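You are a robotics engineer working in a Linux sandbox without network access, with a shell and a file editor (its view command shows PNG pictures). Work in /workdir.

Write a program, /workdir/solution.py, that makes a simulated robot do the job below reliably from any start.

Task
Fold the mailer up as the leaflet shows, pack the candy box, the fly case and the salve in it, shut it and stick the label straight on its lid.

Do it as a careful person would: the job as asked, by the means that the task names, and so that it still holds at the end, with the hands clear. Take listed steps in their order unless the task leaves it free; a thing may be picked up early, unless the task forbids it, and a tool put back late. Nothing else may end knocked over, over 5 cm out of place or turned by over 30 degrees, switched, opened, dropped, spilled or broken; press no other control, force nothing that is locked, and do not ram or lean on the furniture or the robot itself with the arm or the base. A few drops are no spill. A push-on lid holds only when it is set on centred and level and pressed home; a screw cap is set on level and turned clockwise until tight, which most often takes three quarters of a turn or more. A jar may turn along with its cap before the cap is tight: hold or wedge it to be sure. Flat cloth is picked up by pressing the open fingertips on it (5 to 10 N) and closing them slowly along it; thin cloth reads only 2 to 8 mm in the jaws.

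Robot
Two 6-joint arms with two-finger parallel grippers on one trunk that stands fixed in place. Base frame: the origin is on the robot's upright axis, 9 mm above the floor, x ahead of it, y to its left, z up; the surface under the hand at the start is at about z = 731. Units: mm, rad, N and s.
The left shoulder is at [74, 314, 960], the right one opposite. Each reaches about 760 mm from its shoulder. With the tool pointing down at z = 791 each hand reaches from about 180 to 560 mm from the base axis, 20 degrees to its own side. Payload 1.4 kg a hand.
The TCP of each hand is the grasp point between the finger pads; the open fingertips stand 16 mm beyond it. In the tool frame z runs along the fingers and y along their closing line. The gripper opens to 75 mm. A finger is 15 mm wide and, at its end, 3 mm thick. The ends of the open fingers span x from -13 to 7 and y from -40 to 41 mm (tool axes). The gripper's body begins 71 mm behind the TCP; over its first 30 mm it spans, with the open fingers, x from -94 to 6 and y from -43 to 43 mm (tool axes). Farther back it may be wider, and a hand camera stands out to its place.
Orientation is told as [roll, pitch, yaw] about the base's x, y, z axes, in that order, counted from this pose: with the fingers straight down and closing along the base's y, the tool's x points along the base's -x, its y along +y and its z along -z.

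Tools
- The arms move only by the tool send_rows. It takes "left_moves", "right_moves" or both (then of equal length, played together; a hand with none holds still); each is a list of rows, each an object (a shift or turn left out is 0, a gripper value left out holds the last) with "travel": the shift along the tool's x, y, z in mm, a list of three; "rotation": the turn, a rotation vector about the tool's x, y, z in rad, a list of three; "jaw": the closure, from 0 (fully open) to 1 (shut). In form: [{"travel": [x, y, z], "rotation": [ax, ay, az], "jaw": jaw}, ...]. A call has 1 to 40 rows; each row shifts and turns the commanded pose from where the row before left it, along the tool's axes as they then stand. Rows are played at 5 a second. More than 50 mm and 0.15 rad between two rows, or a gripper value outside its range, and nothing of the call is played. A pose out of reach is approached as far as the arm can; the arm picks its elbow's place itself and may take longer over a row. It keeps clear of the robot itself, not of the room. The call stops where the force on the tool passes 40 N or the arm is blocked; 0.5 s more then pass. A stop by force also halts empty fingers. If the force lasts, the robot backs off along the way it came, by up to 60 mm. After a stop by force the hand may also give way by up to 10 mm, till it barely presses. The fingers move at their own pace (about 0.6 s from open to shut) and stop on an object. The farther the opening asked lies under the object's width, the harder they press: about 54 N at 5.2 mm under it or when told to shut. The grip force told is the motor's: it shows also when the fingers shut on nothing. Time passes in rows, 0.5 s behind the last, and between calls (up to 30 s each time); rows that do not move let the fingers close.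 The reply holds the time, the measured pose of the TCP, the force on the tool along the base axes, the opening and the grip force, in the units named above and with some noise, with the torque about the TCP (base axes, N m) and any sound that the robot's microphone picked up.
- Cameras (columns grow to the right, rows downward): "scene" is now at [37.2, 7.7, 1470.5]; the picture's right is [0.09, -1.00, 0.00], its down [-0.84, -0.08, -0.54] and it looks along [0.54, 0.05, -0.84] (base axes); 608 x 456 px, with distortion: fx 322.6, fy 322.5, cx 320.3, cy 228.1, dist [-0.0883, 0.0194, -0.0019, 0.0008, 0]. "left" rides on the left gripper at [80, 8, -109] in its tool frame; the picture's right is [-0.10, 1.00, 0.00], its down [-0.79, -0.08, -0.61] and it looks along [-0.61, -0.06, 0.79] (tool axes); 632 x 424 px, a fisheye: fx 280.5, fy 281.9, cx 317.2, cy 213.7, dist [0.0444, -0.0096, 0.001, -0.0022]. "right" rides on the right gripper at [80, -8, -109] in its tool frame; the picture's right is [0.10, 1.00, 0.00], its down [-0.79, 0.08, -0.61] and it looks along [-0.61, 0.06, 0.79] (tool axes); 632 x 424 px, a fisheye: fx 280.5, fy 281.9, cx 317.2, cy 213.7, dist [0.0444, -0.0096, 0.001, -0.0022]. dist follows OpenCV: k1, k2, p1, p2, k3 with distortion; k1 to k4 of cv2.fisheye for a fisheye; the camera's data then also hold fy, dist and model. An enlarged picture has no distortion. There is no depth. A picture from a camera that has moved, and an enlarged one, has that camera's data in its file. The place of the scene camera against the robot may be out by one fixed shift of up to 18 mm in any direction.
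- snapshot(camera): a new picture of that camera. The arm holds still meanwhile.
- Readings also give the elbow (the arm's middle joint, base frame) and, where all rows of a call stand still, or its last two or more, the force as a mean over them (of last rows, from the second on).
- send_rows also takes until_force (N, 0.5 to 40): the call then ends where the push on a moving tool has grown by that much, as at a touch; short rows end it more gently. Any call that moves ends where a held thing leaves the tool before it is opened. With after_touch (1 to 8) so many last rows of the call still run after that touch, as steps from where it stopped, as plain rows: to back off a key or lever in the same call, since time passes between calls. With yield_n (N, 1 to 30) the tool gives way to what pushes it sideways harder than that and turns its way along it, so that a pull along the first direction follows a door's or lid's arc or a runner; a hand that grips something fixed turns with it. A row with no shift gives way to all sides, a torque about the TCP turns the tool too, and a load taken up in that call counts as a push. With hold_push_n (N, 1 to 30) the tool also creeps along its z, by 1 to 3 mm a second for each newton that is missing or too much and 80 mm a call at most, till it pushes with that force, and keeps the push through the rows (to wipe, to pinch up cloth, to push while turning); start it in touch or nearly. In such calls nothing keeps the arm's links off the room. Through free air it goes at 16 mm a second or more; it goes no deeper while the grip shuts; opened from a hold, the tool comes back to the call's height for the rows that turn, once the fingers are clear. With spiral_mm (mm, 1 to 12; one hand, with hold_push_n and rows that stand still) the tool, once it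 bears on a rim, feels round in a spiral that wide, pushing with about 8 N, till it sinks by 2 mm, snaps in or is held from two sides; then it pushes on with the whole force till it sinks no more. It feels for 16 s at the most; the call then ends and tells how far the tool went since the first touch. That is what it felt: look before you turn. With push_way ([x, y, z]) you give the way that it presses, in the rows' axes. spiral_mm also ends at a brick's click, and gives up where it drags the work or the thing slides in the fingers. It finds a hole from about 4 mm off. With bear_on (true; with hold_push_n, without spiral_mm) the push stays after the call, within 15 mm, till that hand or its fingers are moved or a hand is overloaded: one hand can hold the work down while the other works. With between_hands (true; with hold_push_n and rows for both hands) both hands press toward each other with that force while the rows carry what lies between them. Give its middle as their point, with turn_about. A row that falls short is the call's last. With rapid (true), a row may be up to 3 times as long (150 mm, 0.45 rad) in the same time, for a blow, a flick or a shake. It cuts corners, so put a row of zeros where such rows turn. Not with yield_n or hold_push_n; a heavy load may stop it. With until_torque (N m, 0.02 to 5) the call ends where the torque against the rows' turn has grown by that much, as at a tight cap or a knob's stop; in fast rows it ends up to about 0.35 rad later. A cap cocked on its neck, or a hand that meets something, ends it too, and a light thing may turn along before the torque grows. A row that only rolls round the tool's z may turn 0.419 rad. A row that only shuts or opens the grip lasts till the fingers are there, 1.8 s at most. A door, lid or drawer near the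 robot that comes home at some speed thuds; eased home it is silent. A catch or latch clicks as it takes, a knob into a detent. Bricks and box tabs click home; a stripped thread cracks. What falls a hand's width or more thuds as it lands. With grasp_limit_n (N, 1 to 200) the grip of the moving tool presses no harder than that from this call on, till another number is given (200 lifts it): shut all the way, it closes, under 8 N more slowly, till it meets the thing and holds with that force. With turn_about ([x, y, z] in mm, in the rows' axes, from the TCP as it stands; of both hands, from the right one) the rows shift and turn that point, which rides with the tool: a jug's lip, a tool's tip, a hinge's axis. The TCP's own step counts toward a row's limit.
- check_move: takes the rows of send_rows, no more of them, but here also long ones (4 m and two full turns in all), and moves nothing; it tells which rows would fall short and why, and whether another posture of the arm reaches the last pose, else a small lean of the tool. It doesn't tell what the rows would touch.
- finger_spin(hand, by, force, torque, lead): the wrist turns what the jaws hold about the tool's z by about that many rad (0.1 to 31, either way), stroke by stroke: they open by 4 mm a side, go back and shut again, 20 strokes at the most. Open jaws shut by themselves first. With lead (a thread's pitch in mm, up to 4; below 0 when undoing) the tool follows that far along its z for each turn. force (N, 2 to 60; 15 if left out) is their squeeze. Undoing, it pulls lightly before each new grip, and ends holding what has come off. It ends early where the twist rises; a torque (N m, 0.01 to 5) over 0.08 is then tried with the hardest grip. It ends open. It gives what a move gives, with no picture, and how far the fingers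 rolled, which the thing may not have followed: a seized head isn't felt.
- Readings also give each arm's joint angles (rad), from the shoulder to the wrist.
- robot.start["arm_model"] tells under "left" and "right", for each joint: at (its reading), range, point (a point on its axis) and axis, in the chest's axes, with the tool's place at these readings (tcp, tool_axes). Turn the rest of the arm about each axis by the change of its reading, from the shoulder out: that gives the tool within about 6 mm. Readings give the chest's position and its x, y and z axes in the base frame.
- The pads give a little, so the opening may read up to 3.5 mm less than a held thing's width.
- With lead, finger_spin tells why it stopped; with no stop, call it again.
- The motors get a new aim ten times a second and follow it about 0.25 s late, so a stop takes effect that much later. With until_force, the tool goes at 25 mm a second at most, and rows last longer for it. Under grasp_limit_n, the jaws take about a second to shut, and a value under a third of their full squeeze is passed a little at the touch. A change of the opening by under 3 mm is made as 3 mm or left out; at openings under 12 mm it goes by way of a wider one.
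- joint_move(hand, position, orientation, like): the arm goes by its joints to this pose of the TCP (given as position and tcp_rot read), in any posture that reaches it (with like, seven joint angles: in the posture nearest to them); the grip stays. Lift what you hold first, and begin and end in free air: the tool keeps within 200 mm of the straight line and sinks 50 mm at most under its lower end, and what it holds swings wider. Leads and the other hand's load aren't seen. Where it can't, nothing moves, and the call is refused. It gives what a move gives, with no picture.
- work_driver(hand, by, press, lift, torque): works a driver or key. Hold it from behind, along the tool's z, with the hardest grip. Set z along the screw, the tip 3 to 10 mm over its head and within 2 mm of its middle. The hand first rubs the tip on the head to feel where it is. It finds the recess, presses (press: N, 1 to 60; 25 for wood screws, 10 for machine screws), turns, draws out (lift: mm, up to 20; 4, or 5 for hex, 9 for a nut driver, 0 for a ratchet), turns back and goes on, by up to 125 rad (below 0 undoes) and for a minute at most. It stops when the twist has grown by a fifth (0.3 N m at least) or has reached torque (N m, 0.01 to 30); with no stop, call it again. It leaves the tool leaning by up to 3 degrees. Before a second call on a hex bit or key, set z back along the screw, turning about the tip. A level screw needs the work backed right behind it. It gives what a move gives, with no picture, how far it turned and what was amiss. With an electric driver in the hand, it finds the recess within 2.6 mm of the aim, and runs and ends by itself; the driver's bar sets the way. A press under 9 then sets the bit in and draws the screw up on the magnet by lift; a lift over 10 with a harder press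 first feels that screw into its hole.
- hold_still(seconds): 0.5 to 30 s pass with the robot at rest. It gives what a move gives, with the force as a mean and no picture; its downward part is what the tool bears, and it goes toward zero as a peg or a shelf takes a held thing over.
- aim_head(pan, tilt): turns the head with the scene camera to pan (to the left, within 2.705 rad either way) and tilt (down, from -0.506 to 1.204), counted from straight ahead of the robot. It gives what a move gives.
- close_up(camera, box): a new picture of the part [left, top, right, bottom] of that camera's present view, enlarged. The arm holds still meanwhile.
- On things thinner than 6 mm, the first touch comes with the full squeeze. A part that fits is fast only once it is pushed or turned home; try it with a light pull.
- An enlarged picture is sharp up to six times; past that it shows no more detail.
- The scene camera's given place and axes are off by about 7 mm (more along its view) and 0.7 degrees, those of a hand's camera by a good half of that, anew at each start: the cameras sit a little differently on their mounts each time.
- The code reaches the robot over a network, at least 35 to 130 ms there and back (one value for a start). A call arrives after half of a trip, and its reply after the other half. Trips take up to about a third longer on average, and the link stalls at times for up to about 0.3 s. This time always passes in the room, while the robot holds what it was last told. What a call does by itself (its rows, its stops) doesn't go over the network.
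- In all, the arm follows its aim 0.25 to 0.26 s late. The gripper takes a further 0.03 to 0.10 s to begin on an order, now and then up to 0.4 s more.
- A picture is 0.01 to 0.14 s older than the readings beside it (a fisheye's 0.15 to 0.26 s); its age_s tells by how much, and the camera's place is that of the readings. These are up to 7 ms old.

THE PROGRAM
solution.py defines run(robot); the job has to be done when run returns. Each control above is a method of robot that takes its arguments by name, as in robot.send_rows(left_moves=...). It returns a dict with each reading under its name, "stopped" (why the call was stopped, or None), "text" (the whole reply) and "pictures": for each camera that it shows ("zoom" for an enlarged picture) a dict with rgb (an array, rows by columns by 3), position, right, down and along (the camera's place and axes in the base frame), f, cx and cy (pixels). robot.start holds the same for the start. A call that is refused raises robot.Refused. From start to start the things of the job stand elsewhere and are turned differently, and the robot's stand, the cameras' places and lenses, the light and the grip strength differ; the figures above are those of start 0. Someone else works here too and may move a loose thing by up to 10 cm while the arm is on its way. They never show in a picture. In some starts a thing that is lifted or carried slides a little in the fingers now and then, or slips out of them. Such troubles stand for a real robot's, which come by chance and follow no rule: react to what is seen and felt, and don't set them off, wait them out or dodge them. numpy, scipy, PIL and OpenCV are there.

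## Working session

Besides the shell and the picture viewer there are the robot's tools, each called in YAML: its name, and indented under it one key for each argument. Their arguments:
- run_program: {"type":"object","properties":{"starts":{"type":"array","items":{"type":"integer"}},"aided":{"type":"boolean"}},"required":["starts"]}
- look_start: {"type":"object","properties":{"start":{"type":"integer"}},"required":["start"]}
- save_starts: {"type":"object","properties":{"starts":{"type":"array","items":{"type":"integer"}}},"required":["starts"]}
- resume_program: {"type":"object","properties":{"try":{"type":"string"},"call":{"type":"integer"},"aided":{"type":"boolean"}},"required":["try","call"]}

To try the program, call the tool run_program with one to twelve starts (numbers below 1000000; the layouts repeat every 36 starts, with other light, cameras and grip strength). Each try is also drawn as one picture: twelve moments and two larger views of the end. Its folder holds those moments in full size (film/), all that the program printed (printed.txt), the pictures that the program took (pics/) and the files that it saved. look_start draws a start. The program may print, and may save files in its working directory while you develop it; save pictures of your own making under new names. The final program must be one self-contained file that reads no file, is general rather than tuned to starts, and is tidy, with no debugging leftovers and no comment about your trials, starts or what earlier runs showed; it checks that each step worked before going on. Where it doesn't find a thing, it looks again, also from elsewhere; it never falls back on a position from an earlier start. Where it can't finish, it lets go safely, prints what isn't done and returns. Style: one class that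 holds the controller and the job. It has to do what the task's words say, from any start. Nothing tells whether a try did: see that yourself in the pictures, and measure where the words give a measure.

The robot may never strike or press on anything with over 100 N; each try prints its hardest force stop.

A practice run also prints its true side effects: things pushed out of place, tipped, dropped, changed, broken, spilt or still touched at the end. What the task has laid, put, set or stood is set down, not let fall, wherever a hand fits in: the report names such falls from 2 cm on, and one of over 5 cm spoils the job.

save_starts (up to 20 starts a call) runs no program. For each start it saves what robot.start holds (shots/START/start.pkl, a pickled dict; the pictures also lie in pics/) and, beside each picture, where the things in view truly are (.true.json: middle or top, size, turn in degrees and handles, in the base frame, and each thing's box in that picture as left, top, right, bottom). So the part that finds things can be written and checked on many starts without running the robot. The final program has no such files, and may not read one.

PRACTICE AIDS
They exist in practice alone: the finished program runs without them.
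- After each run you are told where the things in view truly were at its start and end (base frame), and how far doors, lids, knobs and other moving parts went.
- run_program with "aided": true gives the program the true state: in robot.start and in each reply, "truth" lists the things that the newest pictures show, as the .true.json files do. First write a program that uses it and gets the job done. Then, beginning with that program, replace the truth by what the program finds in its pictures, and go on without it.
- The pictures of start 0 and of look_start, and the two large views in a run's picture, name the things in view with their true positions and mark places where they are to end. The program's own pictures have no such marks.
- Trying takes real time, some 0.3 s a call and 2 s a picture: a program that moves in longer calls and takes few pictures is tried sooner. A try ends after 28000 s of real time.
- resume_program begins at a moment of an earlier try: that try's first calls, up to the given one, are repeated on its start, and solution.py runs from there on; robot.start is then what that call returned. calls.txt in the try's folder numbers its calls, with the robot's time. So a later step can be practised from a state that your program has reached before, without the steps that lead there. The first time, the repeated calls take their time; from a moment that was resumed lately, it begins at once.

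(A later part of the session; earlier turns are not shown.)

```bash
cd /workdir && cat c2.py c4.py
```

```text
    # Seeing

    def look(self, point, radius):
        """An enlarged picture of the head's camera round a point; pic["T"] maps the world into it."""
        P = put(self.scene["T"], point)
        u, v = project(self.scene, P)
        half = max(radius * self.scene["f"] / P[2], 38)
        height, width = self.scene["rgb"].shape[:2]
        box = np.clip([u - half * 4 / 3, v - half, u + half * 4 / 3, v + half], 0, [width, height] * 2)
        pic = dict(self.robot.close_up(camera="scene", box=[int(b) for b in box])["pictures"]["zoom"])
        pic["T"] = inv(self.level @ camera_frame(pic))
        return pic

    def overview(self):
        self.scene = dict(self.robot.snapshot(camera="scene")["pictures"]["scene"])
        self.scene["T"] = inv(self.level @ camera_frame(self.scene))
        return self.scene

    def find_blank(self):
        """Find the flat blank. As it lies level, it also tells how the head's camera really sits."""
        self.move({h: [frame([240, self.goal[h][1, 3], 1000], DOWN), PARK[h]] for h in HANDS}, 220)
        self.anchor()
        for pan, tilt in ((0.08, 1.05), (0.3, 0.9), (-0.2, 0.9)):
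            self.state = self.robot.aim_head(pan=pan, tilt=tilt)
            T = self.overview()["T"]
            rough = inv(T) @ match_outline(self.scene, T @ frame([420, 0, 741]), range(0, 360, 5), 300)
            pic = self.look(put(rough, [50, 0, 0]), 240)
            T, good, _ = fit_outline(pic, pic["T"] @ rough)
            if good > 100:
                box = inv(pic["T"]) @ T
                self.box = frame(box[:3, 3], turn(UP, heading(box)))
                self.level = self.box @ inv(box)
                self.scene["T"] = self.scene["T"] @ inv(self.level)
                return
        raise RuntimeError("the flat mailer is not to be seen")

    def find_room(self):
        self.table = find_table(self.overview(), put(self.box, MIDDLE))
        self.leaflet = find_leaflet(self.scene, self.table)

    def survey(self, expected):
        """Measure where the mailer is and how its panels stand; expected holds the folds that should have changed."""
        spreads = {name: max(abs(angle - self.folds[name]) + 30, 45) for name, angle in expected.items()}
        flat = {name: 0.0 for name, angle in self.folds.items() if abs(angle) < 8}
        spreads = np.array([0] + [spreads.get(name, 0.5 if name in self.locked else 2 if name in flat else 20) for name in NAMES[1:]])
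        # The step may also have changed nothing, but that takes more evidence.
        guesses = {(0, *{**self.folds, **flat, **change}.values(), 0, 0): doubt for change, doubt in (({}, 8), (expected, 0))}
        # While the back wall is low, the lid's weight may tip the base up.
        tips = {0} | {a for a in (self.folds["back"], expected.get("back", 0)) if 8 < a < 33}
        for shift, swing in ((40, 12), (150, 50)):
            pic = self.look(put(self.box, (25, 0, 50)), shift + (90 if "right top" in self.locked else 145))
            fits = [(doubt, *fit_shape(pic, pic["T"] @ self.box @ across(51.5, -tip), np.array(guess), spreads, shift, swing))
                    for tip in tips for guess, doubt in guesses.items()]
            shape, found = max(fits, key=lambda fit: fit[1] - fit[0])[2:]
            if found > 0.7:
                self.box = self.work = self.box @ frame([*shape[-2:], 0], turn(UP, shape[0]))
                self.folds = dict(zip(NAMES[1:], shape[1:-2]))
                return
        raise RuntimeError("the mailer is not to be seen as it should be")

    def calibrate(self, hand):
        """Find the arm's errors from views of the flat blank through the hand's own camera."""
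        arm, views, pics, lags = self.arm[hand], [], [], []
        self.work = frame(put(self.box, MIDDLE))
        for tilt, place in VIEWS:
            goal = self.pose(hand, place, tilt, (0, 0, 0))
            back = unit((arm["point"][0] - goal[:3, 3]) * [1, 1, 0])
            goals = (frame(nearer * back) @ goal for nearer in (0, 40, -40, 80, -80, 120, -120, 160, -160))
            goal = next((g for g in goals if self.room(hand, g) > 15 and self.reaches(hand, [g])), None)
            if goal is None:
                continue
            with suppress(RuntimeError):
                self.move({hand: goal}, 220, rest=1)
            if self.adrift:
                self.withdraw()
                self.anchor()
                continue
            lags.append(self.lag[hand] + (self.q[hand] - self.motors(hand)) * self.way[hand])
            pic = dict(self.robot.snapshot(camera=hand)["pictures"][hand])
            pic["mount"] = inv(self.reading(hand)) @ camera_frame(pic)
            pics.append(pic)
            T, good, found = fit_outline(pic, match_outline(pic, inv(camera_frame(pic)) @ self.box, range(-9, 10, 3), 60))
            if good > 70 and good > 0.85 * found:
                views.append((self.motors(hand), self.box @ inv(T)))
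        self.withdraw()
        if len(views) < 5:
            return False
        self.lag[hand] = np.median(lags, 0)
        mount = between(pics[0]["mount"], pics[-1]["mount"], 0.5)
        tips = find_fingertips(pics, put(inv(mount), FINGERTIPS))

        def miss(x):
            e = x.reshape(5, 6) * ERROR_SPREAD
            K = mount @ small(e[4])
            out = [x * 0.6, (project(pics[0], put(inv(K), FINGERTIPS)) - tips).ravel() * 1.5]
            for q, C in views:
                E = K @ inv(C) @ true_tool(arm, q, error=e)
                out += [E[:3, 3], rotvec(E) * 200]
            return np.concatenate(out)
        fit = least_squares(miss, np.zeros(30), loss="soft_l1", f_scale=1.5, max_nfev=25)
        arm["error"] = fit.x.reshape(5, 6) * ERROR_SPREAD
        arm["mount"] = mount @ small(arm["error"][4])
        self.goal[hand] = true_tool(arm, self.q[hand])
        before = self.box
        self.survey({})
        moved = np.linalg.norm(put(inv(before) @ self.box, RIM) - RIM, axis=1).max()
        self.note(hand, 'cal', len(views), fit.fun[30:34], '%.2f' % fit.fun[34:].std(), '%.1f' % moved)
        return fit.fun[34:].std() < 2 and moved < 4

    def recentre(self):
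        """Shift the world, which the head's camera has set, to where the two arms have it."""
        point = self.box[:3, 3]
        shift = frame(point - np.mean([put(small(arm["error"][0]), point) for arm in self.arm.values()], 0))
        self.note('recentre', shift[:3, 3], self.truth.get('mailer', {}).get('centre', point) - point)
        self.level, self.box = shift @ self.level, shift @ self.box
        self.W = shift @ self.__dict__.get('W', shift)
        for h in HANDS:
            self.arm[h]["error"][0, :3] += shift[:3, 3]
            self.goal[h] = shift @ self.goal[h]

    def hand_view(self, hand):
        pic = dict(self.robot.snapshot(camera=hand)["pictures"][hand])
        pic["T"] = inv(self.tool(hand) @ self.arm[hand]["mount"])
        return pic

    def patch_near(self, pic, name, point, half, lift=0.0, slack=14):
        return find_patch(pic, name, frame([*point[:2], self.box[2, 3] + PATCHES[name][1] + lift]), (half, half), slack)

    def find(self, name):
        """Where a thing lies on the table: as the head sees it, or else as a hand does from above its side of the table."""
        hand = "right" if name == "label" else "left"
        middle = put(inv(self.table), self.leaflet[:3, 3])[1] + (-430 if name == "label" else 70)
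        area = self.table @ frame([200, middle, PATCHES[name][1]]), (260, 260 if name == "label" else 400)
        rough = find_patch(self.overview(), name, *area, 20)
        found = None if rough is None else self.patch_near(self.look(rough[:3, 3], 80), name, rough[:3, 3], 80)
        for x, y in ((230, 400), (330, 500), (380, 280), (330, 100)):
            if found is not None:
                break
            self.move({hand: frame([x, SIDE[hand] * y, 1000], DOWN)}, 220, {hand: 75}, rest=1)
            found = find_patch(self.hand_view(hand), name, *area)
        if found is None:
            raise RuntimeError(f"the {name} is not to be seen")
        return found

    def obstacles(self):
        """The blocks that the arms keep clear of: each one's frame, half sizes and height."""
        blocks = [(frame([0, 0, 875]), (160, 450), 0)] + [(frame(arm["point"][0] * [1, 1, 0]), (50, 50), 1060) for arm in self.arm.values()]
        if self.leaflet is not None:
            blocks += [(self.leaflet @ frame([65, 210, 0]), (65 - top / 5, 210), top + 60) for top in (0, 60, 120, 190)]
        if self.feeder is not None:
            blocks += [(self.feeder @ frame([34, 0, 0]), (72, 60), 3)]
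        if self.packing:
            blocks += [(self.box, (55, 95), 60), (self.box @ frame([54, 0, 0]), (4, 130), 160), (self.box @ frame([54, 0, 0]), (4, 80), 212)]
        return blocks

    def clearance(self, balls, robot=True):
        gaps = []
        for T, halves, top in self.obstacles()[0 if robot else 3:]:
            P = put(inv(T), balls[..., :3])
            P[..., :2] = np.abs(P[..., :2])
            beyond = P - (*halves, top)
            gaps.append(np.linalg.norm(np.maximum(beyond, 0), axis=-1) + np.minimum(beyond.max(-1), 0) - balls[..., 3])
        return np.min(gaps, (0, -1))

    def room(self, hand, pose):
        """By how many mm the arm, fingertips aside, clears the obstacles at this pose; below zero where it does not reach."""
        q, miss = self.solve(hand, pose, ELBOW_UP)
        balls = arm_balls(self.arm[hand], q)
        return -50 - miss if miss > 1 else self.clearance(balls[np.linalg.norm(balls[:, :3] - pose[:3, 3], axis=1) > 35])

    # Making room

    def drawbacks(self, places, needs):
        """How badly each of these frames of the mailer suits work with these needs."""
        room, least, angle = needs
        balls = np.array([np.c_[put(T, room[:, :3]), room[:, 3]] for T in places])
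        centres = np.array([T[:3, 3] for T in places])
        stretch = np.max([np.linalg.norm((centres - self.arm[h]["point"][0])[:, :2], axis=1) for h in HANDS], 0)
        lacks = [25 - self.clearance(balls), 105 - put(inv(self.table), centres)[:, 0], *0.3 * (least - centres[:, :2]).T,
                 0.2 * (stretch - 500), [abs(heading(T) - angle) for T in places]]
        return np.linalg.norm(np.maximum(lacks, 0), axis=0)

    def best_place(self, needs):
        places = [frame([x, y, self.box[2, 3]], turn(UP, needs[2] + a))
                  for x in range(380, 485, 8) for y in range(-200, 241, 8) for a in (-12, -6, 0, 6)]
        return places[np.argmin(self.drawbacks(places, needs))]

    def slide(self, goal):
        """One stroke of two fingertips that takes the flat blank toward a frame."""
        start = put(self.box, MIDDLE)
        shift, angle = put(goal, MIDDLE) - start, np.clip(heading(inv(self.box) @ goal), -45, 45)
        places = [frame(t * shift) @ about(start, UP, t * angle) @ self.box for t in (0, 0.1, 0.4, 0.7, 1)]
        self.work = frame(start + shift / 2 + 1.5 * UP)
        tracks, tilts = {}, {}

        def merit(hand, track, tilt):
            room = min(15, *(self.room(hand, self.pose(hand, p, tilt)) for p in track[::2]))
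            return track[:, 1].min() + 5 * room - 10 * SLIDE_TILTS.index(tilt)
        for h in HANDS:
            ways = np.stack([put(inv(self.work) @ T, SPOTS) for T in places], 1) * [1, SIDE[h], 1]
            choices = [(track, tilt) for track in ways if track[:, 1].mean() > 60 for tilt in SLIDE_TILTS]
            tracks[h], tilts[h] = max(choices, key=lambda choice: merit(h, *choice))
        self.rub(tracks, tilts)
        self.box = places[-1]

    def place_blank(self):
        """Turn the blank where there is room for that, and slide it to where both hands can work on it."""
        goal = self.best_place(FOR_BLANK)
        route, start = [goal], put(self.box, MIDDLE)
        if abs(heading(inv(self.box) @ goal)) > 40:
            spots = start + np.mgrid[-120:121:10, -120:121:10, :1].reshape(3, -1).T
            gaps = self.clearance(np.c_[spots, np.full(len(spots), 230)][:, None], robot=False)
            lacks = [15 - gaps, 150 - put(inv(self.table), spots)[:, 0], 350 - spots[:, 0], 0.1 * np.linalg.norm(spots - start, axis=1)]
            spot = spots[np.linalg.norm(np.maximum(lacks, 0), axis=0).argmin()]
            route = [frame(spot, T[:3, :3]) @ inv(frame(MIDDLE)) for T in (self.box, goal)] + route
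        middles = [T @ frame(MIDDLE) for T in [self.box] + route]
        swept = np.vstack([put(between(A, B, t), RIM[::4] - MIDDLE) for A, B in zip(middles, middles[1:]) for t in steps(0, 1, 0.05)])
        for name in GOODS:
            for _ in range(3):
                thing = self.find(name)
                if np.abs(put(inv(thing), swept)[:, :2] / (np.array(PATCHES[name][0]) / 2 + 15)).max(1).min() > 1:
                    break
                self.attempt({}, self.drag, name, thing, swept)
        for stop in route:
            for _ in range(6):
                if np.linalg.norm(put(stop, RIM) - put(self.box, RIM), axis=1).max() > 18:
                    self.attempt({}, self.slide, stop)
        if self.drawbacks([self.box], FOR_BLANK)[0] > self.drawbacks([goal], FOR_BLANK)[0] + 30:
            raise RuntimeError("the blank does not slide to its place")

    def shift(self, goal):
        """Take the mailer by its finished left side and slide it to a frame."""
        grip, tilt = (-22, 90, 42), (0, 0, 38)
        self.come("left", [(-45, 120, 130), (-30, 90, 75), grip], tilt, jaw=36)
        self.go("left", grip, tilt, jaw=0, rest=4, grasp_limit_n=18)
        self.box = self.work = goal
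        self.go("left", grip, tilt, speed=60)
        self.go("left", grip, tilt, jaw=30, rest=2, grasp_limit_n=200)

    def place_box(self, needs):
        goal = self.best_place(needs)
        for _ in range(2):
            if np.subtract(*self.drawbacks([self.box, goal], needs)) > 7:
                self.attempt({}, self.shift, goal)

    def drag(self, name, thing, taken):
        """Drag a thing with a fingertip to the nearest handy spot that is clear of the other things and of these points."""
        start, others = thing[:3, 3], [self.find(other)[:3, 3] for other in GOODS if other != name and other not in self.packed]
        shifts = np.mgrid[-240:241:20, -240:241:20, :1].reshape(3, -1).T
        shifts = shifts[np.linalg.norm(shifts, axis=1) > 25]
        spots, way = start + shifts, start + np.array([0.35, 0.7, 1])[:, None] * shifts[:, None]
        on_table, from_leaflet = put(inv(self.table), spots), put(inv(self.leaflet), spots)
        lacks = [70 - on_table[:, 0], from_leaflet[:, 1] - 340, 0.3 * (np.abs(spots[:, 0] - 400) - 90), 80 - cKDTree(taken).query(spots)[0],
                 55 - self.clearance(np.dstack([way, 0 * way[..., 0]]), robot=False), 0.1 * np.linalg.norm(shifts, axis=1)]
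        lacks += [0.5 * ((70, 70, 105) - np.linalg.norm(way - other, axis=2)).max(1) for other in others]
        shifts = shifts[np.linalg.norm(np.maximum(lacks, 0), axis=0).argsort()[:200]]
< truncated lines 258-263 >
...in tilts if self.reaches("left", paths[tilt])), tilts[0])
        self.note('drag', name, start[:2], shift[:2], tilt)
        self.rub({"left": np.outer([0, 0.1, 0.6, 1], shift)}, {"left": tilt})

    # Packing

    def grip_on(self, name, thing, margin=15):
        """The left hand's best grip across a thing that lies on the table, or None if there is no room for one."""
        foot = frame([*thing[:2, 3], self.box[2, 3] - 1.5], thing[:3, :3])
        grips = [foot @ frame(axes=turn(UP, a)) @ GRIP for a in range(0, 360, 30 if name == "salve" else 180)]
        grips.sort(key=lambda G: abs(heading(G @ frame(axes=DOWN)) + 40))
        for grip in grips:
            path = [frame(z * UP) @ grip for z in (80, 40, 0)]
            if all(self.room("left", pose) > margin for pose in path) and self.reaches("left", path):
                return grip
        return None

    def pack(self, name, thing):
        """Pick a thing up, after a last look from close by, and set it down in the mailer."""
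        width, place = GOODS[name]
        for _ in range(3):
            self.move({"left": frame(80 * UP) @ self.grip_on(name, thing)}, 200, {"left": 75}, rest=1)
            seen = self.patch_near(self.hand_view("left"), name, thing[:3, 3], 160)
            before, thing = thing, thing if seen is None else seen
            self.note('hand sees', name, seen is not None, (thing - before)[:2, 3], round(heading(thing) - heading(before)))
            if self.grip_on(name, thing) is None:
                return
            if np.linalg.norm((thing - before)[:3, 3]) < 15:
                break
        grip = self.grip_on(name, frame(thing[:3, 3], (before if name == "salve" else thing)[:3, :3]))
        self.move({"left": frame(25 * UP) @ grip}, 120, {"left": width + 24})
        self.settle("left")
        self.move({"left": grip}, 50)
        self.move({}, jaw={"left": 0}, rest=4, grasp_limit_n=12)
        rest = self.box @ frame(place + 0.13 * width * UP, turn(UP, -90) @ turn([1, 0, 0], 15)) @ GRIP

        def above(*offsets):
            return [frame(self.box[:3, :3] @ offset) @ rest for offset in offsets]
        for path in ([frame(45 * UP) @ grip], above((-35, 165 - place[1], 85 - place[2]), (-22, 0, 80 - place[2]), (-4, 0, 20))):
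            if abs(self.opening("left") - width) > 8:
                self.move({"left": self.goal["left"] if self.opening("left") < 8 else grip}, 100)
                return self.move({}, jaw={"left": 75}, rest=3, grasp_limit_n=200)
            self.move({"left": path}, 150)
        self.settle("left")
        self.move({"left": rest}, 40, push={"left": -UP})
        self.move({}, jaw={"left": width + 12}, rest=3, grasp_limit_n=200)
        self.move({"left": above((-18, 0, 70), (-50, 60, 120))}, 150)

    def pack_all(self):
        self.packing = True
        for name, (_, place) in GOODS.items():
            for count in range(1, 9):
                thing = self.find(name)
                if count % 3 == 0 or self.grip_on(name, thing) is None:
                    self.attempt({}, self.drag, name, thing, put(self.box, RIM[RIM_PANEL == 0]))
                    continue
                self.attempt({}, self.pack, name, thing)
                seen = self.patch_near(self.look(self.box[:3, 3], 90), name, self.box[:3, 3], 100, place[2] + 1.5, 20)
                if seen is not None and np.all(np.abs(put(inv(self.box), seen[:3, 3])[:2]) < (30, 60)):
                    self.packed.append(name)
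                    break
            else:
                raise RuntimeError(f"the {name} does not get into the mailer")
        self.packing = False

    # Shutting

    def clamp(self, hand):
        """Hold the mailer down by a side."""
        self.come(hand, [(-40, 150, 120), (-30, 92, 75), (-18, 90, 43)], CLAMP_TILT, jaw=40)
        self.go(hand, (-18, 90, 43), CLAMP_TILT, jaw=0, rest=4, grasp_limit_n=18)
        self.go(hand, (-18, 90, 43), CLAMP_TILT, push=-14 * UP)

    def unclamp(self, hand):
        self.go(hand, (-18, 90, 43), CLAMP_TILT)
        self.go(hand, (-18, 90, 43), CLAMP_TILT, jaw=30, rest=2, grasp_limit_n=200)
        self.go(hand, [(-30, 92, 75), (-45, 170, 130)], [CLAMP_TILT, (0, 0, 30)])

    def fold_wing(self, hand):
        def arc(e):
            c, s = np.cos(np.radians(e)), np.sin(np.radians(e))
            return np.array([55 - 35 * s + 5 * c, 82.2 + 35 * c + 8 * s, 108])

        def tilt(e):
            return 90, 50, np.interp(e, [0, 60], [5, 20])
        self.clamp(OTHER[hand])
        self.come(hand, [(20, 180, 150), (78, 160, 140), (75, 117, 108)], tilt(0))
        self.bend(hand, arc, [0, 20, 40, 60], tilt, 1, 6)
        self.bend(hand, arc, [75, 90, 105, 125, 145, 160], tilt, 3, 8)
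        self.wait(6)
        self.go(hand, [(15, 55, 110), (-6, 80, 112), (-10, 150, 150)], tilt(150))
        self.unclamp(OTHER[hand])

    def fold_tuck(self):
        """Pinch the tuck flap's right end; bearing down on the mailer, fold first the flap and then the lid with it."""
        def grip(lid, tuck, out=0.0):
            folded = about([53, 0, 58], [0, -1, 0], lid) @ about([53, 0, 158], [0, -1, 0], tuck)
            return self.box @ folded @ inv(self.box) @ self.pose("right", (53, 54 + out, 202), (90, 87 - 0.2 * out, 0), CORNER)
        lid, tuck = self.folds["lid"] + self.folds["back"] - 90, self.folds["tuck"]
        self.move({"right": grip(lid, tuck, 70)}, 220, {"right": 44})
        self.move({"right": grip(lid, tuck)}, 80)
        self.settle("right")
        self.move({}, jaw={"right": 0}, rest=3)
        self.move({"right": [grip(lid, tuck)] + [grip(0, t) for t in steps(tuck, 114)]}, 80, push={"right": -6 * UP}, rest=12)
        self.move({"right": [grip(a, 102 - a) for a in (10, 22, 34)]}, 80, push={"right": np.outer([-4.5, -3.5, -2.8], UP)})
        self.move({"right": grip(18, 62)}, 80)
        self.move({}, jaw={"right": 30}, rest=2)
        self.move({"right": grip(18, 60, 70)}, 100)

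    def steer_tuck(self):
        """One fingertip on the lid and one on the tuck flap steer the flap in; the right hand backs the mailer."""
        back = (90, 52, 0)

        def fork(a, t, push, backing=0.0, up=0.0, speed=70):
            lid = about([52, 0, 58], [0, -1, 0], a)
            near = put(lid @ about([52, 0, 157.5], [0, -1, 0], t), (54, 12, 197.5))
            ahead, _, rise = (put(lid, (54, 12, 138)) - near) * (1, 1, 2**0.5)
            jaw = np.hypot(ahead, rise)
            pose = self.pose("left", near + up * UP, (90 + np.degrees(np.arctan2(rise, ahead)), 45, 0), (7, -jaw / 2, TIP))
            self.move({"left": pose}, speed, {"left": jaw}, {"left": push, "right": (-backing, 0, 0)})
            return near[0] - self.tip("left", (7, -jaw / 2, TIP))[0]
        lid, tuck = self.folds["lid"] + self.folds["back"] - 90, self.folds["tuck"]
        self.come("right", [(20, 170, 150), (70, 130, 130), (72, 108, 92)], back)
        self.go("left", (-40, 110, 220), (60, 35, 10), speed=220)
        fork(lid, tuck, 0 * UP, up=25, speed=120)
        self.settle("left")
        for a, t, push in ((lid + 3, tuck, (0, 0, -0.5)), (36, 68, (0, 0, -1.5)), (47, 75, (1, 0, -2))):
            fork(max(a, lid), max(t, tuck), push)
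        if self.tool("left")[2, 3] > self.goal["left"][2, 3] + 30:
            raise RuntimeError("the lid does not come down")
        self.go("right", [(70, 40, 84), (68, -8, 42)], back)
        self.go("right", (60, -8, 42), back, speed=30)
        force = 1.8
        for a, t in ((50, 87), (50, 98), (51, 108), (54, 112), (66, 110)):
            lag = fork(a, t, (force, 0, -2), max(0, force - 1.2)) + max(self.tip("right")[0] - 62, 0)
            force = np.clip(force + 0.8 * lag / sum(self.give(h, (1, 0, 0)) for h in HANDS), 0, 5)
        self.move({"left": self.pose("left", (-20, -10, 78), (105, 45, 0), FAR_TIP), "right": self.pose("right", (75, 30, 60), back)},
                  60, {"left": 44}, {"left": -4 * UP})
        self.go("right", [(65, 50, 110), (30, 190, 140)], back)

    def shut_lid(self):
        tilt = (85, 35, 0)
        if self.folds["lid"] < 64:
            self.steer_tuck()
        else:
            self.come("left", [(-30, 60, 170), (-25, 0, 115)], tilt, FAR_TIP, 44)
        self.go("left", (-28, 0, 60), tilt, FAR_TIP, 40, -8 * UP)
        self.wait(10 if self.tip("left", FAR_TIP)[2] < 68 else 0.5)
        self.go("left", [(-28, 0, 68), (-70, 20, 110), (-70, 200, 140)], tilt, FAR_TIP)

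    def shut(self):
        for _ in range(4):
            if self.folds["lid"] < 25:
                for hand, needs in zip(HANDS, (FOR_LEFT, FOR_RIGHT)):
                    if self.folds[hand + " wing"] < 82:
                        self.place_box(needs)
                        self.achieve(hand + " wing", 82, {hand + " wing": 95}, self.fold_wing, hand)
                self.place_box(FOR_RIGHT)
                self.achieve("tuck", 50, {"tuck": 60, "lid": 14}, self.fold_tuck)
            self.attempt(SHUT, self.shut_lid)
            if self.folds["lid"] > 84:
                return
        raise RuntimeError("the lid does not shut")

    # The label

    @staticmethod
    def label_grip(side, swing, label, forth=0.0, up=0.0, ahead=55):
        """The right hand's pinch on the near end of a label: its camera to one side, its fingers swung to the left."""
        spot = frame((-22 - swing / 18, -swing / 6, 0), turn(UP, swing))
        return label @ spot @ frame([forth, 0, up], lean(90 * side, 0, ahead)) @ frame([2, 0, -TIP])

    def plan_label(self):
        """The side and swing of a pinch that the wrist can make at both ends, and by how much the mailer has to be turned for it."""
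        def ease(side, swing, angle):
            lid = self.box @ frame(axes=turn(UP, angle - 3)) @ frame(LABEL_PLACE)
            places = (self.feeder, -33, 7), (self.feeder, 0, 6), (self.feeder, 20, 85), (lid, 6, 35)
            room = min(12, *(self.room("right", self.label_grip(side, swing, *place)) for place in places))
            return room + side / 2 - swing / 8 - angle / 3
        return max(product((1, -1), range(0, 76, 15), (0, 10, 20, 30)), key=lambda choice: ease(*choice))

    def turn_box(self, angle):
        """Turn the shut mailer with a fingertip on each side."""
        self.work = self.box @ frame(60 * UP)
        tracks = {h: np.array([turn(UP, t * angle * SIDE[h]) @ (0, 80, 0) for t in (0, 0.1, 0.5, 1)]) for h in HANDS}
        self.rub(tracks, dict.fromkeys(HANDS, SLIDE_TILTS[0]))
        self.box = self.box @ frame(axes=turn(UP, angle))

    def stick_label(self, side, swing):
        """Peel the label off its feeder, lay it on the lid from its far end on, and let go once it is pinned."""
        def grip(label, *where):
            return self.label_grip(side, swing, label, *where)

        def sloping(slope, ahead, more=0.0):
            length = put(inv(grip(np.eye(4), 0, 0, 90)), (37.5, 30, 0))[2] - TIP + 4
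            return grip(target, length * (1 - np.cos(np.radians(slope))) - 4, length * np.sin(np.radians(slope)) + more, ahead)
        self.work = target = self.box @ frame(LABEL_PLACE)
        self.move({"right": grip(self.feeder, -30, 80)}, 200, {"right": 30})
        self.move({"right": grip(self.feeder, -33, 7)}, 120)
        self.settle("right")
        self.move({"right": grip(self.feeder, 0, 6)}, 50)
        self.settle("right")
        self.move({}, jaw={"right": 0}, rest=3)
        self.move({"right": [grip(self.feeder @ frame(peel)) for peel in ((4, 0, 22), (17, 0, 45), (22, 0, 85))]}, 30)
        self.move({"right": sloping(35, 55, 45)}, 120)
        self.go("left", (10, 80, 50), (90, 55, 5), speed=200, jaw=0)
        self.move({"right": sloping(35, 55, 8)}, 50)
        self.settle("right")
        self.move({"right": [sloping(*way) for way in ((35, 55), (25, 60), (14, 65), (5, 67))]}, 30)
        self.dab(15, 0)
        lower = frame([0, -10 * side, 0])
        self.move({"right": grip(target, -4, 5, 67) @ lower}, 30, {"right": 20}, rest=2)
        self.move({"right": [grip(target, -24, 4, 66) @ lower, grip(target, -42, 7, 62) @ lower]}, 20)
        self.move({"right": grip(target, -40, 60)}, 120)
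        self.go("left", [(15, 0, 8), (5, 60, 60)], DAB_TILT, CORNER)

    def dab(self, x, y):
        self.go("left", [(x, y + 5, 22), (x, y, 8)], DAB_TILT, CORNER, jaw=0)
        self.go("left", (x, y, -2), DAB_TILT, CORNER, 30, -6 * UP, rest=3)

    def smooth_label(self, label):
        self.work = frame(label[:3, 3], self.box[:3, :3])
        self.go("left", (0, 60, 70), DAB_TILT, CORNER, 220)
        for x, y in ((0, 0), (-27, 0), (-28, 20), (0, 21), (28, 20), (28, -20), (0, -21), (-28, -20)):
            self.dab(x, y)
            self.go("left", (x, y, 12), DAB_TILT, CORNER, 60)

    def label_on_lid(self):
        top = put(self.box, 60 * UP)
        return self.patch_near(self.look(top, 90), "label", top, 130, -13.5)

    def label(self):
        for count in range(6):
            self.feeder = self.find("label")
            side, swing, angle = self.plan_label()
            self.note('label by', str(side), swing, angle)
            if angle and count < 3:
                self.attempt(SHUT, self.turn_box, angle)
                continue
            self.attempt(SHUT, self.stick_label, side, swing)
            label = self.label_on_lid()
            if label is not None:
                break
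        else:
            raise RuntimeError("the label does not get onto the lid")
        skew = heading(inv(self.box) @ label)
        self.note("label", put(inv(self.box), label[:3, 3]), round(skew, 1))
        self.attempt(SHUT, self.smooth_label, label)
        self.achieve("lid", 84, SHUT, self.shut_lid)
        if abs(skew) > 8:
            raise RuntimeError("the label sticks askew")

    # The whole job

    def prepare(self):
        self.find_blank()
        self.find_room()
        for hand in HANDS:
            if not any(self.calibrate(hand) for _ in range(3)):
                raise RuntimeError(f"the {hand} hand's camera does not make out the blank")
        self.recentre()
        self.find_room()
        self.feeder = self.find("label")
        self.place_blank()

    def fold_up(self):
        self.fold_walls()
        self.fold_side("left")
        self.place_box(FOR_EARS)
        self.fold_side("right")

    def do_job(self):
        stages = {"laying the blank ready": self.prepare, "folding it up": self.fold_up, "packing": self.pack_all,
                  "shutting the lid": self.shut, "sticking the label on": self.label}
        try:
            for name in list(stages):
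                stages[name]()
                del stages[name]
        except (RuntimeError, self.robot.Refused) as trouble:
            print(f"Stopped, as {trouble}. Not done: {', '.join(stages)}.")
            with suppress(RuntimeError, self.robot.Refused):
                self.let_go()
                self.withdraw()
        else:
            print("The mailer is folded, packed, shut and labelled.")


def run(robot):
    Packer(robot).do_job()
```

```bash
cd /workdir && ./lg.sh 090 4; echo ======; ./lg.sh 090 12; cat lg.sh; ls runs | tail -15
```

```text
[39 look] at 409,7,-12
  # left cal 10 [-1.8 -0.8  0.5 -0.2] 0.55 0.4
[71 look] at 409,7,-12
  # right cal 10 [-1.  -0.9  1.2 -0.1] 0.51 0.1
  # recentre [  4.8  24.5 -31. ] [  5.5  24.2 -21.9]
[90 slide] at 410,31,-8
[103 raise_inner_l] Lt=9~0 Li=66~77 at 410,32,-8
  # first -8 14
[116 crease_wall_-] F~25 Lt=10~0 Li=66~77 at 413,34,-8
  # first 50 -17
[129 crease_wall_1] F=25~25 B~19 Lt=10~-0 Li=66~77 at 413,38,-8
[151 bend_front] F=88~89 Lfe=-18~-18 Lt=10~-0 Li=66~76 Rfe=-18~-17 tilt20 at 416,38,-8
[168 lift_back] B~35 Lt=9~0 Li=66~77 at 412,42,-6
[194 bend_back] F~69 B~97 Lbe~-31 Li=66~76 Rbe~-33 at 411,41,-7
[213 fold_ear_l_1] B~79 Lt=6~-0 at 415,43,-8
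[232 fold_ear_l_1] at 416,44,-8
[252 fold_ear_l_1] Lbe=49~51 at 424,41,-13
Stopped, as the mailer's left back ear stays at 51 degrees. Not done: folding it up, packing, shutting the lid, sticking the label on.
======
[40 look] at 364,-164,122
  # left cal 8 [-1.5 -0.4  1.9 -1. ] 0.55 0.3
[72 look] at 364,-164,122
  # right cal 10 [-0.3 -0.2  0.9 -0.4] 1.87 0.1
  # recentre [-24.2  16.2  -2.3] [-4.6 19.6  0.3]
[91 slide] at 379,-117,124
[101 slide] at 372,-110,122
[111 slide] at 322,-129,89
[121 slide] at 280,-109,59
[131 slide] at 276,-98,31
  ! 138 right (row 1: the arm would meet the robot's body; short by 7.0 mm and 0.035 rad)
[143 slide] at 287,-77,9
[153 slide] at 306,-72,-2
[163 slide] at 313,-71,-6
[173 slide] at 411,-59,-8
[183 slide] at 426,-56,-8
[196 raise_inner_l] Lt=5~-0 Li=72~78 at 426,-55,-8
  # first -8 10
  STOP 203 ['sweep:852', 'go:828', 'move:728', 'play:1774'] stopped in row 15 (left hand): the held thing left the tool; the commanded pose is now the measured one
[212 crease_wall_-] F~13 Lt=3~-0 Li=63~67 at 419,-39,-8
  # first -8 15
  STOP 219 ['sweep:852', 'go:828', 'move:728', 'play:1774'] stopped in row 16 (left hand): the held thing left the tool; the commanded pose is now the measured one
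[228 crease_wall_-] at 419,-21,-16
  # first -8 -1
[241 crease_wall_-] F~31 Lt=5~0 Li=72~79 at 424,-16,-15
  # first 50 -52
[254 crease_wall_1] B~19 at 427,-15,-15
[275 bend_front] F~88 Lfe=-13~-13 Rfe=-13~-14 tilt20 at 431,-16,-15
[292 lift_back] B~34 at 426,-13,-15
[318 bend_back] F~68 B~98 Lbe~-28 Li=70~77 Rbe=-37~-37 at 429,-17,-15
[338 fold_ear_l_1] B~91 Lbe~67 Li=68~74 at 440,-3,-14
[358 fold_ear_l_1] B~81 Lbe~101 Lt=2~-0 Li=62~66 at 438,0,-12
[377 fold_ear_l_-] F~79 Lfe=90~92 at 438,-0,-11
[391 nudge_walls_l] F~86 B~93 at 439,0,-12
[410 pull_side_l] Lo=46~43 Li=26~36 | err 3,-1,-0.2 at 440,-1,-11
[428 roll_side_l] Lo=52~49 Lt=28~54 Li=71~46 at 440,-0,-11
[442 crease_top_l] Lt=53~54 Li=64~67 at 443,-5,-12
!461 click
[467 seat_tab_l] Lo~91 Lt=79~81 Li~119 at 445,-5,-13
[476 press_top_l] Lt=88~84 at 445,-5,-13
[483 shift] Lbe~90 Lo=90~90 Lt=86~90 Li=94~90 at 422,-0,8
[496 raise_inner_r] Rt=6~0 Ri=69~76 at 423,-0,8
[514 fold_ear_r_1] Rt=5~-0 at 418,-1,2
[532 fold_ear_r_1] at 416,-1,-0
[551 fold_ear_r_1] at 417,-2,-0
Stopped, as the mailer's right back ear stays at -37 degrees. Not done: folding it up, packing, shutting the lid, sticking the label on.
#!/bin/bash
# lg.sh run start [from call] [to call]: compact log
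grep -v -e '^ *$' -e 'stops so far' runs/$1_start$2/printed.txt | sed -e 's/ | err \(-\?[0-2]\),\(-\?[0-2]\),-\?[01]\.[0-9]//' -e 's/ [0-9]*s / /' -e 's/hand out of reach, approached as far as the arm can: row [0-9]* //' -e 's/  ! \([0-9]*\) heard: /!\1 /' | awk -v a=${3:-0} -v b=${4:-99999} '/^\[/{n=substr($1,2)+0} n>=a&&n<=b' | cut -c1-170
088_start3
088_start5
089_start3
090_start10
090_start12
090_start13
090_start15
090_start2
090_start23
090_start24
090_start26
090_start3
090_start4
090_start6
090_start8
```

```bash
cd /workdir && ls runs/090_start4 | head -80; head -3 runs/090_start4/trace.txt; awk '$1>=168 && $1<=215' runs/090_start4/trace.txt | cut -c1-260; cat dev.py
```

```text
039_look.state
071_look.state
090_slide.state
103_raise_inner_l.state
116_crease_wall_-.state
129_crease_wall_1.state
151_bend_front.state
168_lift_back.state
194_bend_back.state
213_fold_ear_l_1.state
232_fold_ear_l_1.state
252_fold_ear_l_1.state
calls.txt
film
film.png
pics
printed.txt
solution.py
trace.txt
v_039_look.pkl
v_039_look.png
v_071_look.pkl
v_071_look.png
v_090_slide.pkl
v_090_slide.png
v_103_raise_inner_l.pkl
v_103_raise_inner_l.png
v_116_crease_wall_-.pkl
v_116_crease_wall_-.png
v_129_crease_wall_1.pkl
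v_129_crease_wall_1.png
v_151_bend_front.pkl
v_151_bend_front.png
v_168_lift_back.pkl
v_168_lift_back.png
v_194_bend_back.pkl
v_194_bend_back.png
v_213_fold_ear_l_1.pkl
v_213_fold_ear_l_1.png
v_232_fold_ear_l_1.pkl
v_232_fold_ear_l_1.png
v_252_fold_ear_l_1.pkl
v_252_fold_ear_l_1.png
1 find_blank:2 L 241,402,982 e 1,2,-2 F -2,-2,-1 w75.1  R 239,401,985 e -1,1,1 F 2,2,2 w75.1 | x=414 y=31 z=736 yaw=-12
9 calibrate:12 L -52,32,154 e -2,2,0 F -5,4,-3 w75.1 | 
12 calibrate:12 L -57,94,115 e 0,-0,-0 F 4,-2,-0 w75.1 | 
169 bend_back:3 L -40,188,122 e 0,0,-1 F 0,1,1 w49.6 | 
170 bend_back:3 L -18,163,30 e -3,0,-3 F -3,1,2 w49.6 | 
171 bend_back:4 L -17,163,29 e -2,-0,-4 F -2,0,0 w2.2 | x=414
172 reach_behind_lid:3 R 60,172,124 e 0,2,-2 F -2,1,3 w0.0 | yaw=-5
173 reach_behind_lid:3 R 219,56,56 e -1,1,-1 F -7,3,1 w0.0 | 
174 bend_back:5 R 201,54,98 e 1,-1,2 F 5,-1,-1 w0.0 | B=42 Lo=3 Li=68 z=744 tilt=4
175 bend_back:5 R 170,55,130 e -1,0,-1 F 4,-0,-2 w0.0 | B=51 z=748 tilt=6
176 bend_back:5 R 133,56,154 e -1,1,-2 F 5,-1,-1 w0.0 | lid=4
177 bend_back:5 R 91,56,168 e -1,1,-5 F 5,-1,-2 w0.0 | lid=6 Li=69 x=412
178 bend_back:5 R 44,58,169 e -4,3,-7 F 1,-0,-1 w0.0 | 
179 bend_back:5 R 2,58,164 e -2,3,-6 F 4,-1,-1 w0.0 | Lo=0 Li=66 x=410 z=736 tilt=0
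180 bend_back:5 R -40,55,148 e -3,-0,-5 F 0,-0,-0 w0.0 | 
181 bend_back:5 R -75,57,121 e -4,2,-6 F -2,2,2 w0.0 | 
182 bend_back:6 R 12,55,43 e -10,5,4 F -4,4,12 w0.0 | B=139 lid=2 Lbe=-4 Rbe=-4
183 bend_back:7 R 13,54,42 e -4,4,8 F 2,3,11 w0.0 | B=141 Lbe=-7 Rbe=-7
184 bend_back:7 R 10,55,40 e -7,5,6 F -1,2,12 w0.0 | B=142 Rbe=-11
185 bend_back:7 R 14,53,41 e 3,3,14 F 4,4,17 w0.0 | B=145 Rbe=-16
186 bend_back:7 R 13,53,40 e 2,3,12 F 4,3,17 w0.0 | B=146 Rbe=-21
187 bend_back:7 R 7,55,36 e -4,5,8 F 0,4,17 w0.0 | B=148 Rbe=-25
189 bend_back:9 R -66,50,130 e 1,0,-1 F 5,-2,-1 w0.0 | F=71 Lbe=-33
190 leave_lid:1 R 101,54,170 e 1,-1,-0 F 1,-0,0 w0.0 | Rbe=-33 x=412
191 leave_lid:2 R 98,166,196 e -3,1,-4 F 2,-0,-2 w0.0 | B=95
192 bend_back:11 L -17,163,29 e -2,-1,-4 F -2,1,-0 w49.6 | 
193 withdraw:5 L -208,339,260 e 2,1,3 F -1,-3,-2 w49.6  R -124,459,255 e -1,1,-2 F 5,2,3 w0.0 | 
195 fold_ear:14 R -29,50,109 e 0,1,3 F -4,4,-0 w0.0 | 
196 fold_ear:14 R -9,33,13 e -1,0,-2 F 1,-0,1 w0.0 | B=89
197 pin:1 R -6,29,10 e 2,-4,8 F -2,2,24 w0.0 | 
198 fold_ear:15 L 19,171,116 e -1,1,-4 F -4,-0,3 w0.0 | 
199 fold_ear:15 L 131,136,43 e 24,8,32 F -5,5,10 w0.0 | B=78 Lbe=-30 Lt=0 Li=76 Lw=-2 Rbe=-30 x=421 y=40 yaw=-11
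200 fold_ear:16 L 83,131,34 e 25,4,23 F 2,1,1 w0.0 | Lt=4 Li=72
201 fold_ear:16 L 81,133,33 e 23,6,22 F 7,-0,2 w0.0 | Li=69
202 fold_ear:16 L 80,133,32 e 22,6,21 F 6,-0,4 w0.0 | 
203 fold_ear:16 L 64,126,33 e 19,-2,22 F 6,1,2 w0.0 | Li=75 x=416 y=43 yaw=-7
204 fold_ear:16 L 14,114,8 e -19,-11,-7 F 3,0,-3 w0.0 | Lt=6 Li=66
205 fold_ear:16 L 16,112,16 e -7,-6,-3 F 4,-0,-4 w0.0 | 
206 fold_ear:17 L 15,95,20 e -2,-9,-0 F -1,0,-2 w0.0 | 
207 fold_ear:17 L 17,84,19 e 0,-4,-1 F -4,3,2 w0.0 | 
208 fold_ear:17 L 27,68,22 e 4,-4,2 F -2,2,1 w0.0 | 
209 fold_ear:17 L 40,53,24 e 5,-6,4 F -4,2,1 w0.0 | 
211 fold_ear:19 L 1,126,77 e 1,1,2 F -2,0,-4 w0.0 | 
212 withdraw:5 L -210,337,258 e 0,-0,0 F -2,-3,-4 w0.0  R -122,458,255 e -2,-0,-2 F -3,-1,-2 w0.0 | 
214 fold_ear:14 R -30,50,106 e -0,2,-1 F -3,4,-0 w0.0 | 
215 fold_ear:14 R -8,33,16 e -0,0,1 F 1,-1,3 w0.0 | 


import pickle, time, base64, traceback, zlib, sys
from PIL import Image
np.set_printoptions(precision=1,suppress=True,linewidth=200)
SHORT={'mailer front wall':'F','mailer back wall':'B','mailer lid':'lid','mailer tuck flap':'tuck'}
for _a,_b in (('left','L'),('right','R')):
    SHORT.update({f'mailer {_a} front ear':_b+'fe',f'mailer {_a} back ear':_b+'be',f'mailer {_a} outer wall':_b+'o',f'mailer {_a} wall top':_b+'t',f'mailer {_a} inner wall':_b+'i',f'mailer {_a} lid wing':_b+'w'})
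LONG={'F':'front','B':'back','lid':'lid','tuck':'tuck',**{a+k:b+' '+v for a,b in (('L','left'),('R','right')) for k,v in dict(fe='front ear',be='back ear',w='wing',o='outer',t='top',i='inner').items()}}
class Quit(Exception): pass
class Count:
    def __init__(s,robot,n): s.r=robot; s.n=n; s.start=s.last=robot.start; s.Refused=robot.Refused
    def __getattr__(s,k):
        def f(**kw):
            s.n+=1
            try: s.last=getattr(s.r,k)(**kw)
            except s.Refused as e: print('  REFUSED',s.n,k,str(e)[:200]); raise
            if s.last.get('stopped'): print('  STOP',s.n,[f.name+':%d'%f.lineno for f in traceback.extract_stack()[-6:-2]],s.last['stopped'][:120])
            for l in s.last.get('text','').split('\n') if k in('send_rows','hold_still','joint_move') else ():
                if not l.startswith(('left_','right_','left joints','right joints','clock','chest','head','stopped','truth','stops so')): print('  !',s.n,l[:200])
            return s.last
        return f
class Dev(Packer):
    def note(s,*a): print('  #',*a)
    def save(s,name):
        d={k:v for k,v in s.__dict__.items() if k not in('robot','pic')}
        d['state']={k:v for k,v in s.state.items() if k!='pictures'}
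        d['scene']={k:v for k,v in s.scene.items() if k not in('green',)}; d['scene']['rgb']=np.zeros((456,608,0),np.uint8); d['n']=s.robot.n
        pickle.dump(d,open('%03d_%s.state'%(s.robot.n,name),'wb'))
    def look(s,*a):
        s.pic=Packer.look(s,*a); s.truth={t['name']:t for t in s.robot.last.get('truth',[])}; return s.pic
    def keep(s,tag,**more):
        p={k:v for k,v in s.pic.items() if k not in('green','rgb')}; name='v_%03d_%s'%(s.robot.n,tag)
        Image.fromarray(s.pic['rgb']).save(name+'.png'); pickle.dump(dict(pic=p,truth=s.truth,**more),open(name+'.pkl','wb'))
    def tell(s,est=True):
        old=s.__dict__.setdefault('told',{}); out=[]; m=s.truth.get('mailer')
        for k,v in SHORT.items():
            e=s.folds[LONG[v]]; t=s.truth[k]['now'] if k in s.truth else None
            if t is None:
                if est and abs(e-old.get(v+'e',0))>6: out.append('%s~%.0f'%(v,e)); old[v+'e']=e
            elif abs(t-old.get(v,0))>1.5 or (est and abs(e-t)>9): out.append('%s=%.0f'%(v,t)+est*('~%.0f'%e)); old[v]=t; old[v+'e']=e
        if m:
            T=frame([*m['centre'][:2],0],turn(UP,m['yaw']+90))
            if not hasattr(s,'W'): s.W=s.box@inv(T)
            D=inv(s.W@T)@s.box; out.append('| err %.0f,%.0f,%.1f'%(*D[:2,3],heading(D))+(' tilt%.0f'%m['tilt'])*(m['tilt']>1))
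        return ' '.join(out)+est*(' at %.0f,%.0f,%.0f'%(*s.box[:2,3],heading(s.box)))
    def survey(s,expected):
        before=dict(box=s.box,folds=dict(s.folds),expected=expected,locked=set(s.locked)); tag=s.__dict__.pop('tag','look')
        try: Packer.survey(s,expected)
        finally:
            s.keep(tag,before=before,box=s.box,folds=s.folds); print('[%d %s] %.0fs'%(s.robot.n,tag,s.robot.last.get('clock',s.state['clock'])),s.tell())
        s.save(tag)
        if tag in STOP_AT: raise Quit(tag)
    def attempt(s,expected,step,*a):
        s.tag=step.__name__+''.join('_'+str(x)[0] for x in a if not isinstance(x,np.ndarray)); Packer.attempt(s,expected,step,*a)
    def see(s,tag,r=130,at=(20,0,50)):
        s.look(put(s.box,at),r); s.keep(tag); print('  <%d %s>'%(s.robot.n,tag),s.tell(False))
    def cam(s,h,tag):
        Image.fromarray(s.robot.snapshot(camera=h)['pictures'][h]['rgb']).save('v_%03d_%s.png'%(s.robot.n,tag))
    def rep(s,h,tag='',off=(0,0,16)):
        m=np.array([1,SIDE[h],1]); f=lambda v:','.join('%.0f'%x for x in v*m); t=put(inv(s.work)@s.tool(h),off)
        return ' '.join([tag+h[0].upper(),f(t),'e',f(t-put(inv(s.work)@s.goal[h],off)),'F',f(np.array(s.state[h+'_wrist_force'])),'w%.1f'%s.state[h+'_gripper_width']])
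    def play(s,plan,*a,**k):
        Packer.play(s,plan,*a,**k)
        f=sys._getframe()
        while f.f_code.co_name in('play','move','go','come','sweep','bend','press','hold'): f=f.f_back
        t={t['name']:t for t in s.state.get('truth',[])}; old=s.__dict__.setdefault('told2',{}); new={v:t[k]['now'] for k,v in SHORT.items() if k in t}
        if 'mailer' in t: new.update(zip(('x','y','z','yaw','tilt'),(*t['mailer']['centre'],t['mailer']['yaw']+90,t['mailer']['tilt'])))
        new={k:v for k,v in new.items() if abs(v-old.get(k,0))>1.4}; old.update(new)
        open('trace.txt','a').write('%d %s:%d %s | %s\n'%(s.robot.n,f.f_code.co_name,f.f_lineno-f.f_code.co_firstlineno,'  '.join(s.rep(h) for h in plan),' '.join('%s=%.0f'%kv for kv in new.items())))
STOP_AT=()
def run(robot):
    if STATE:
        j=Dev(Count(robot,0)) if 'arm_model' in robot.start else Dev.__new__(Dev)
        j.__dict__.update(min((pickle.loads(zlib.decompress(base64.b64decode(x))) for x in STATE),key=lambda d:abs(d['state']['clock']-robot.start['clock'])+np.abs(np.subtract(d['state']['left_position'],robot.start['left_position'])).sum())); j.robot=Count(robot,j.n)
    else: j=Dev(Count(robot,0))
    try: exp(j)
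    except Exception as e: print('EXC',repr(e),[(f.name,f.lineno) for f in traceback.extract_tb(e.__traceback__)][1:])
    print(' '*3000)
def exp(j): j.do_job()
```

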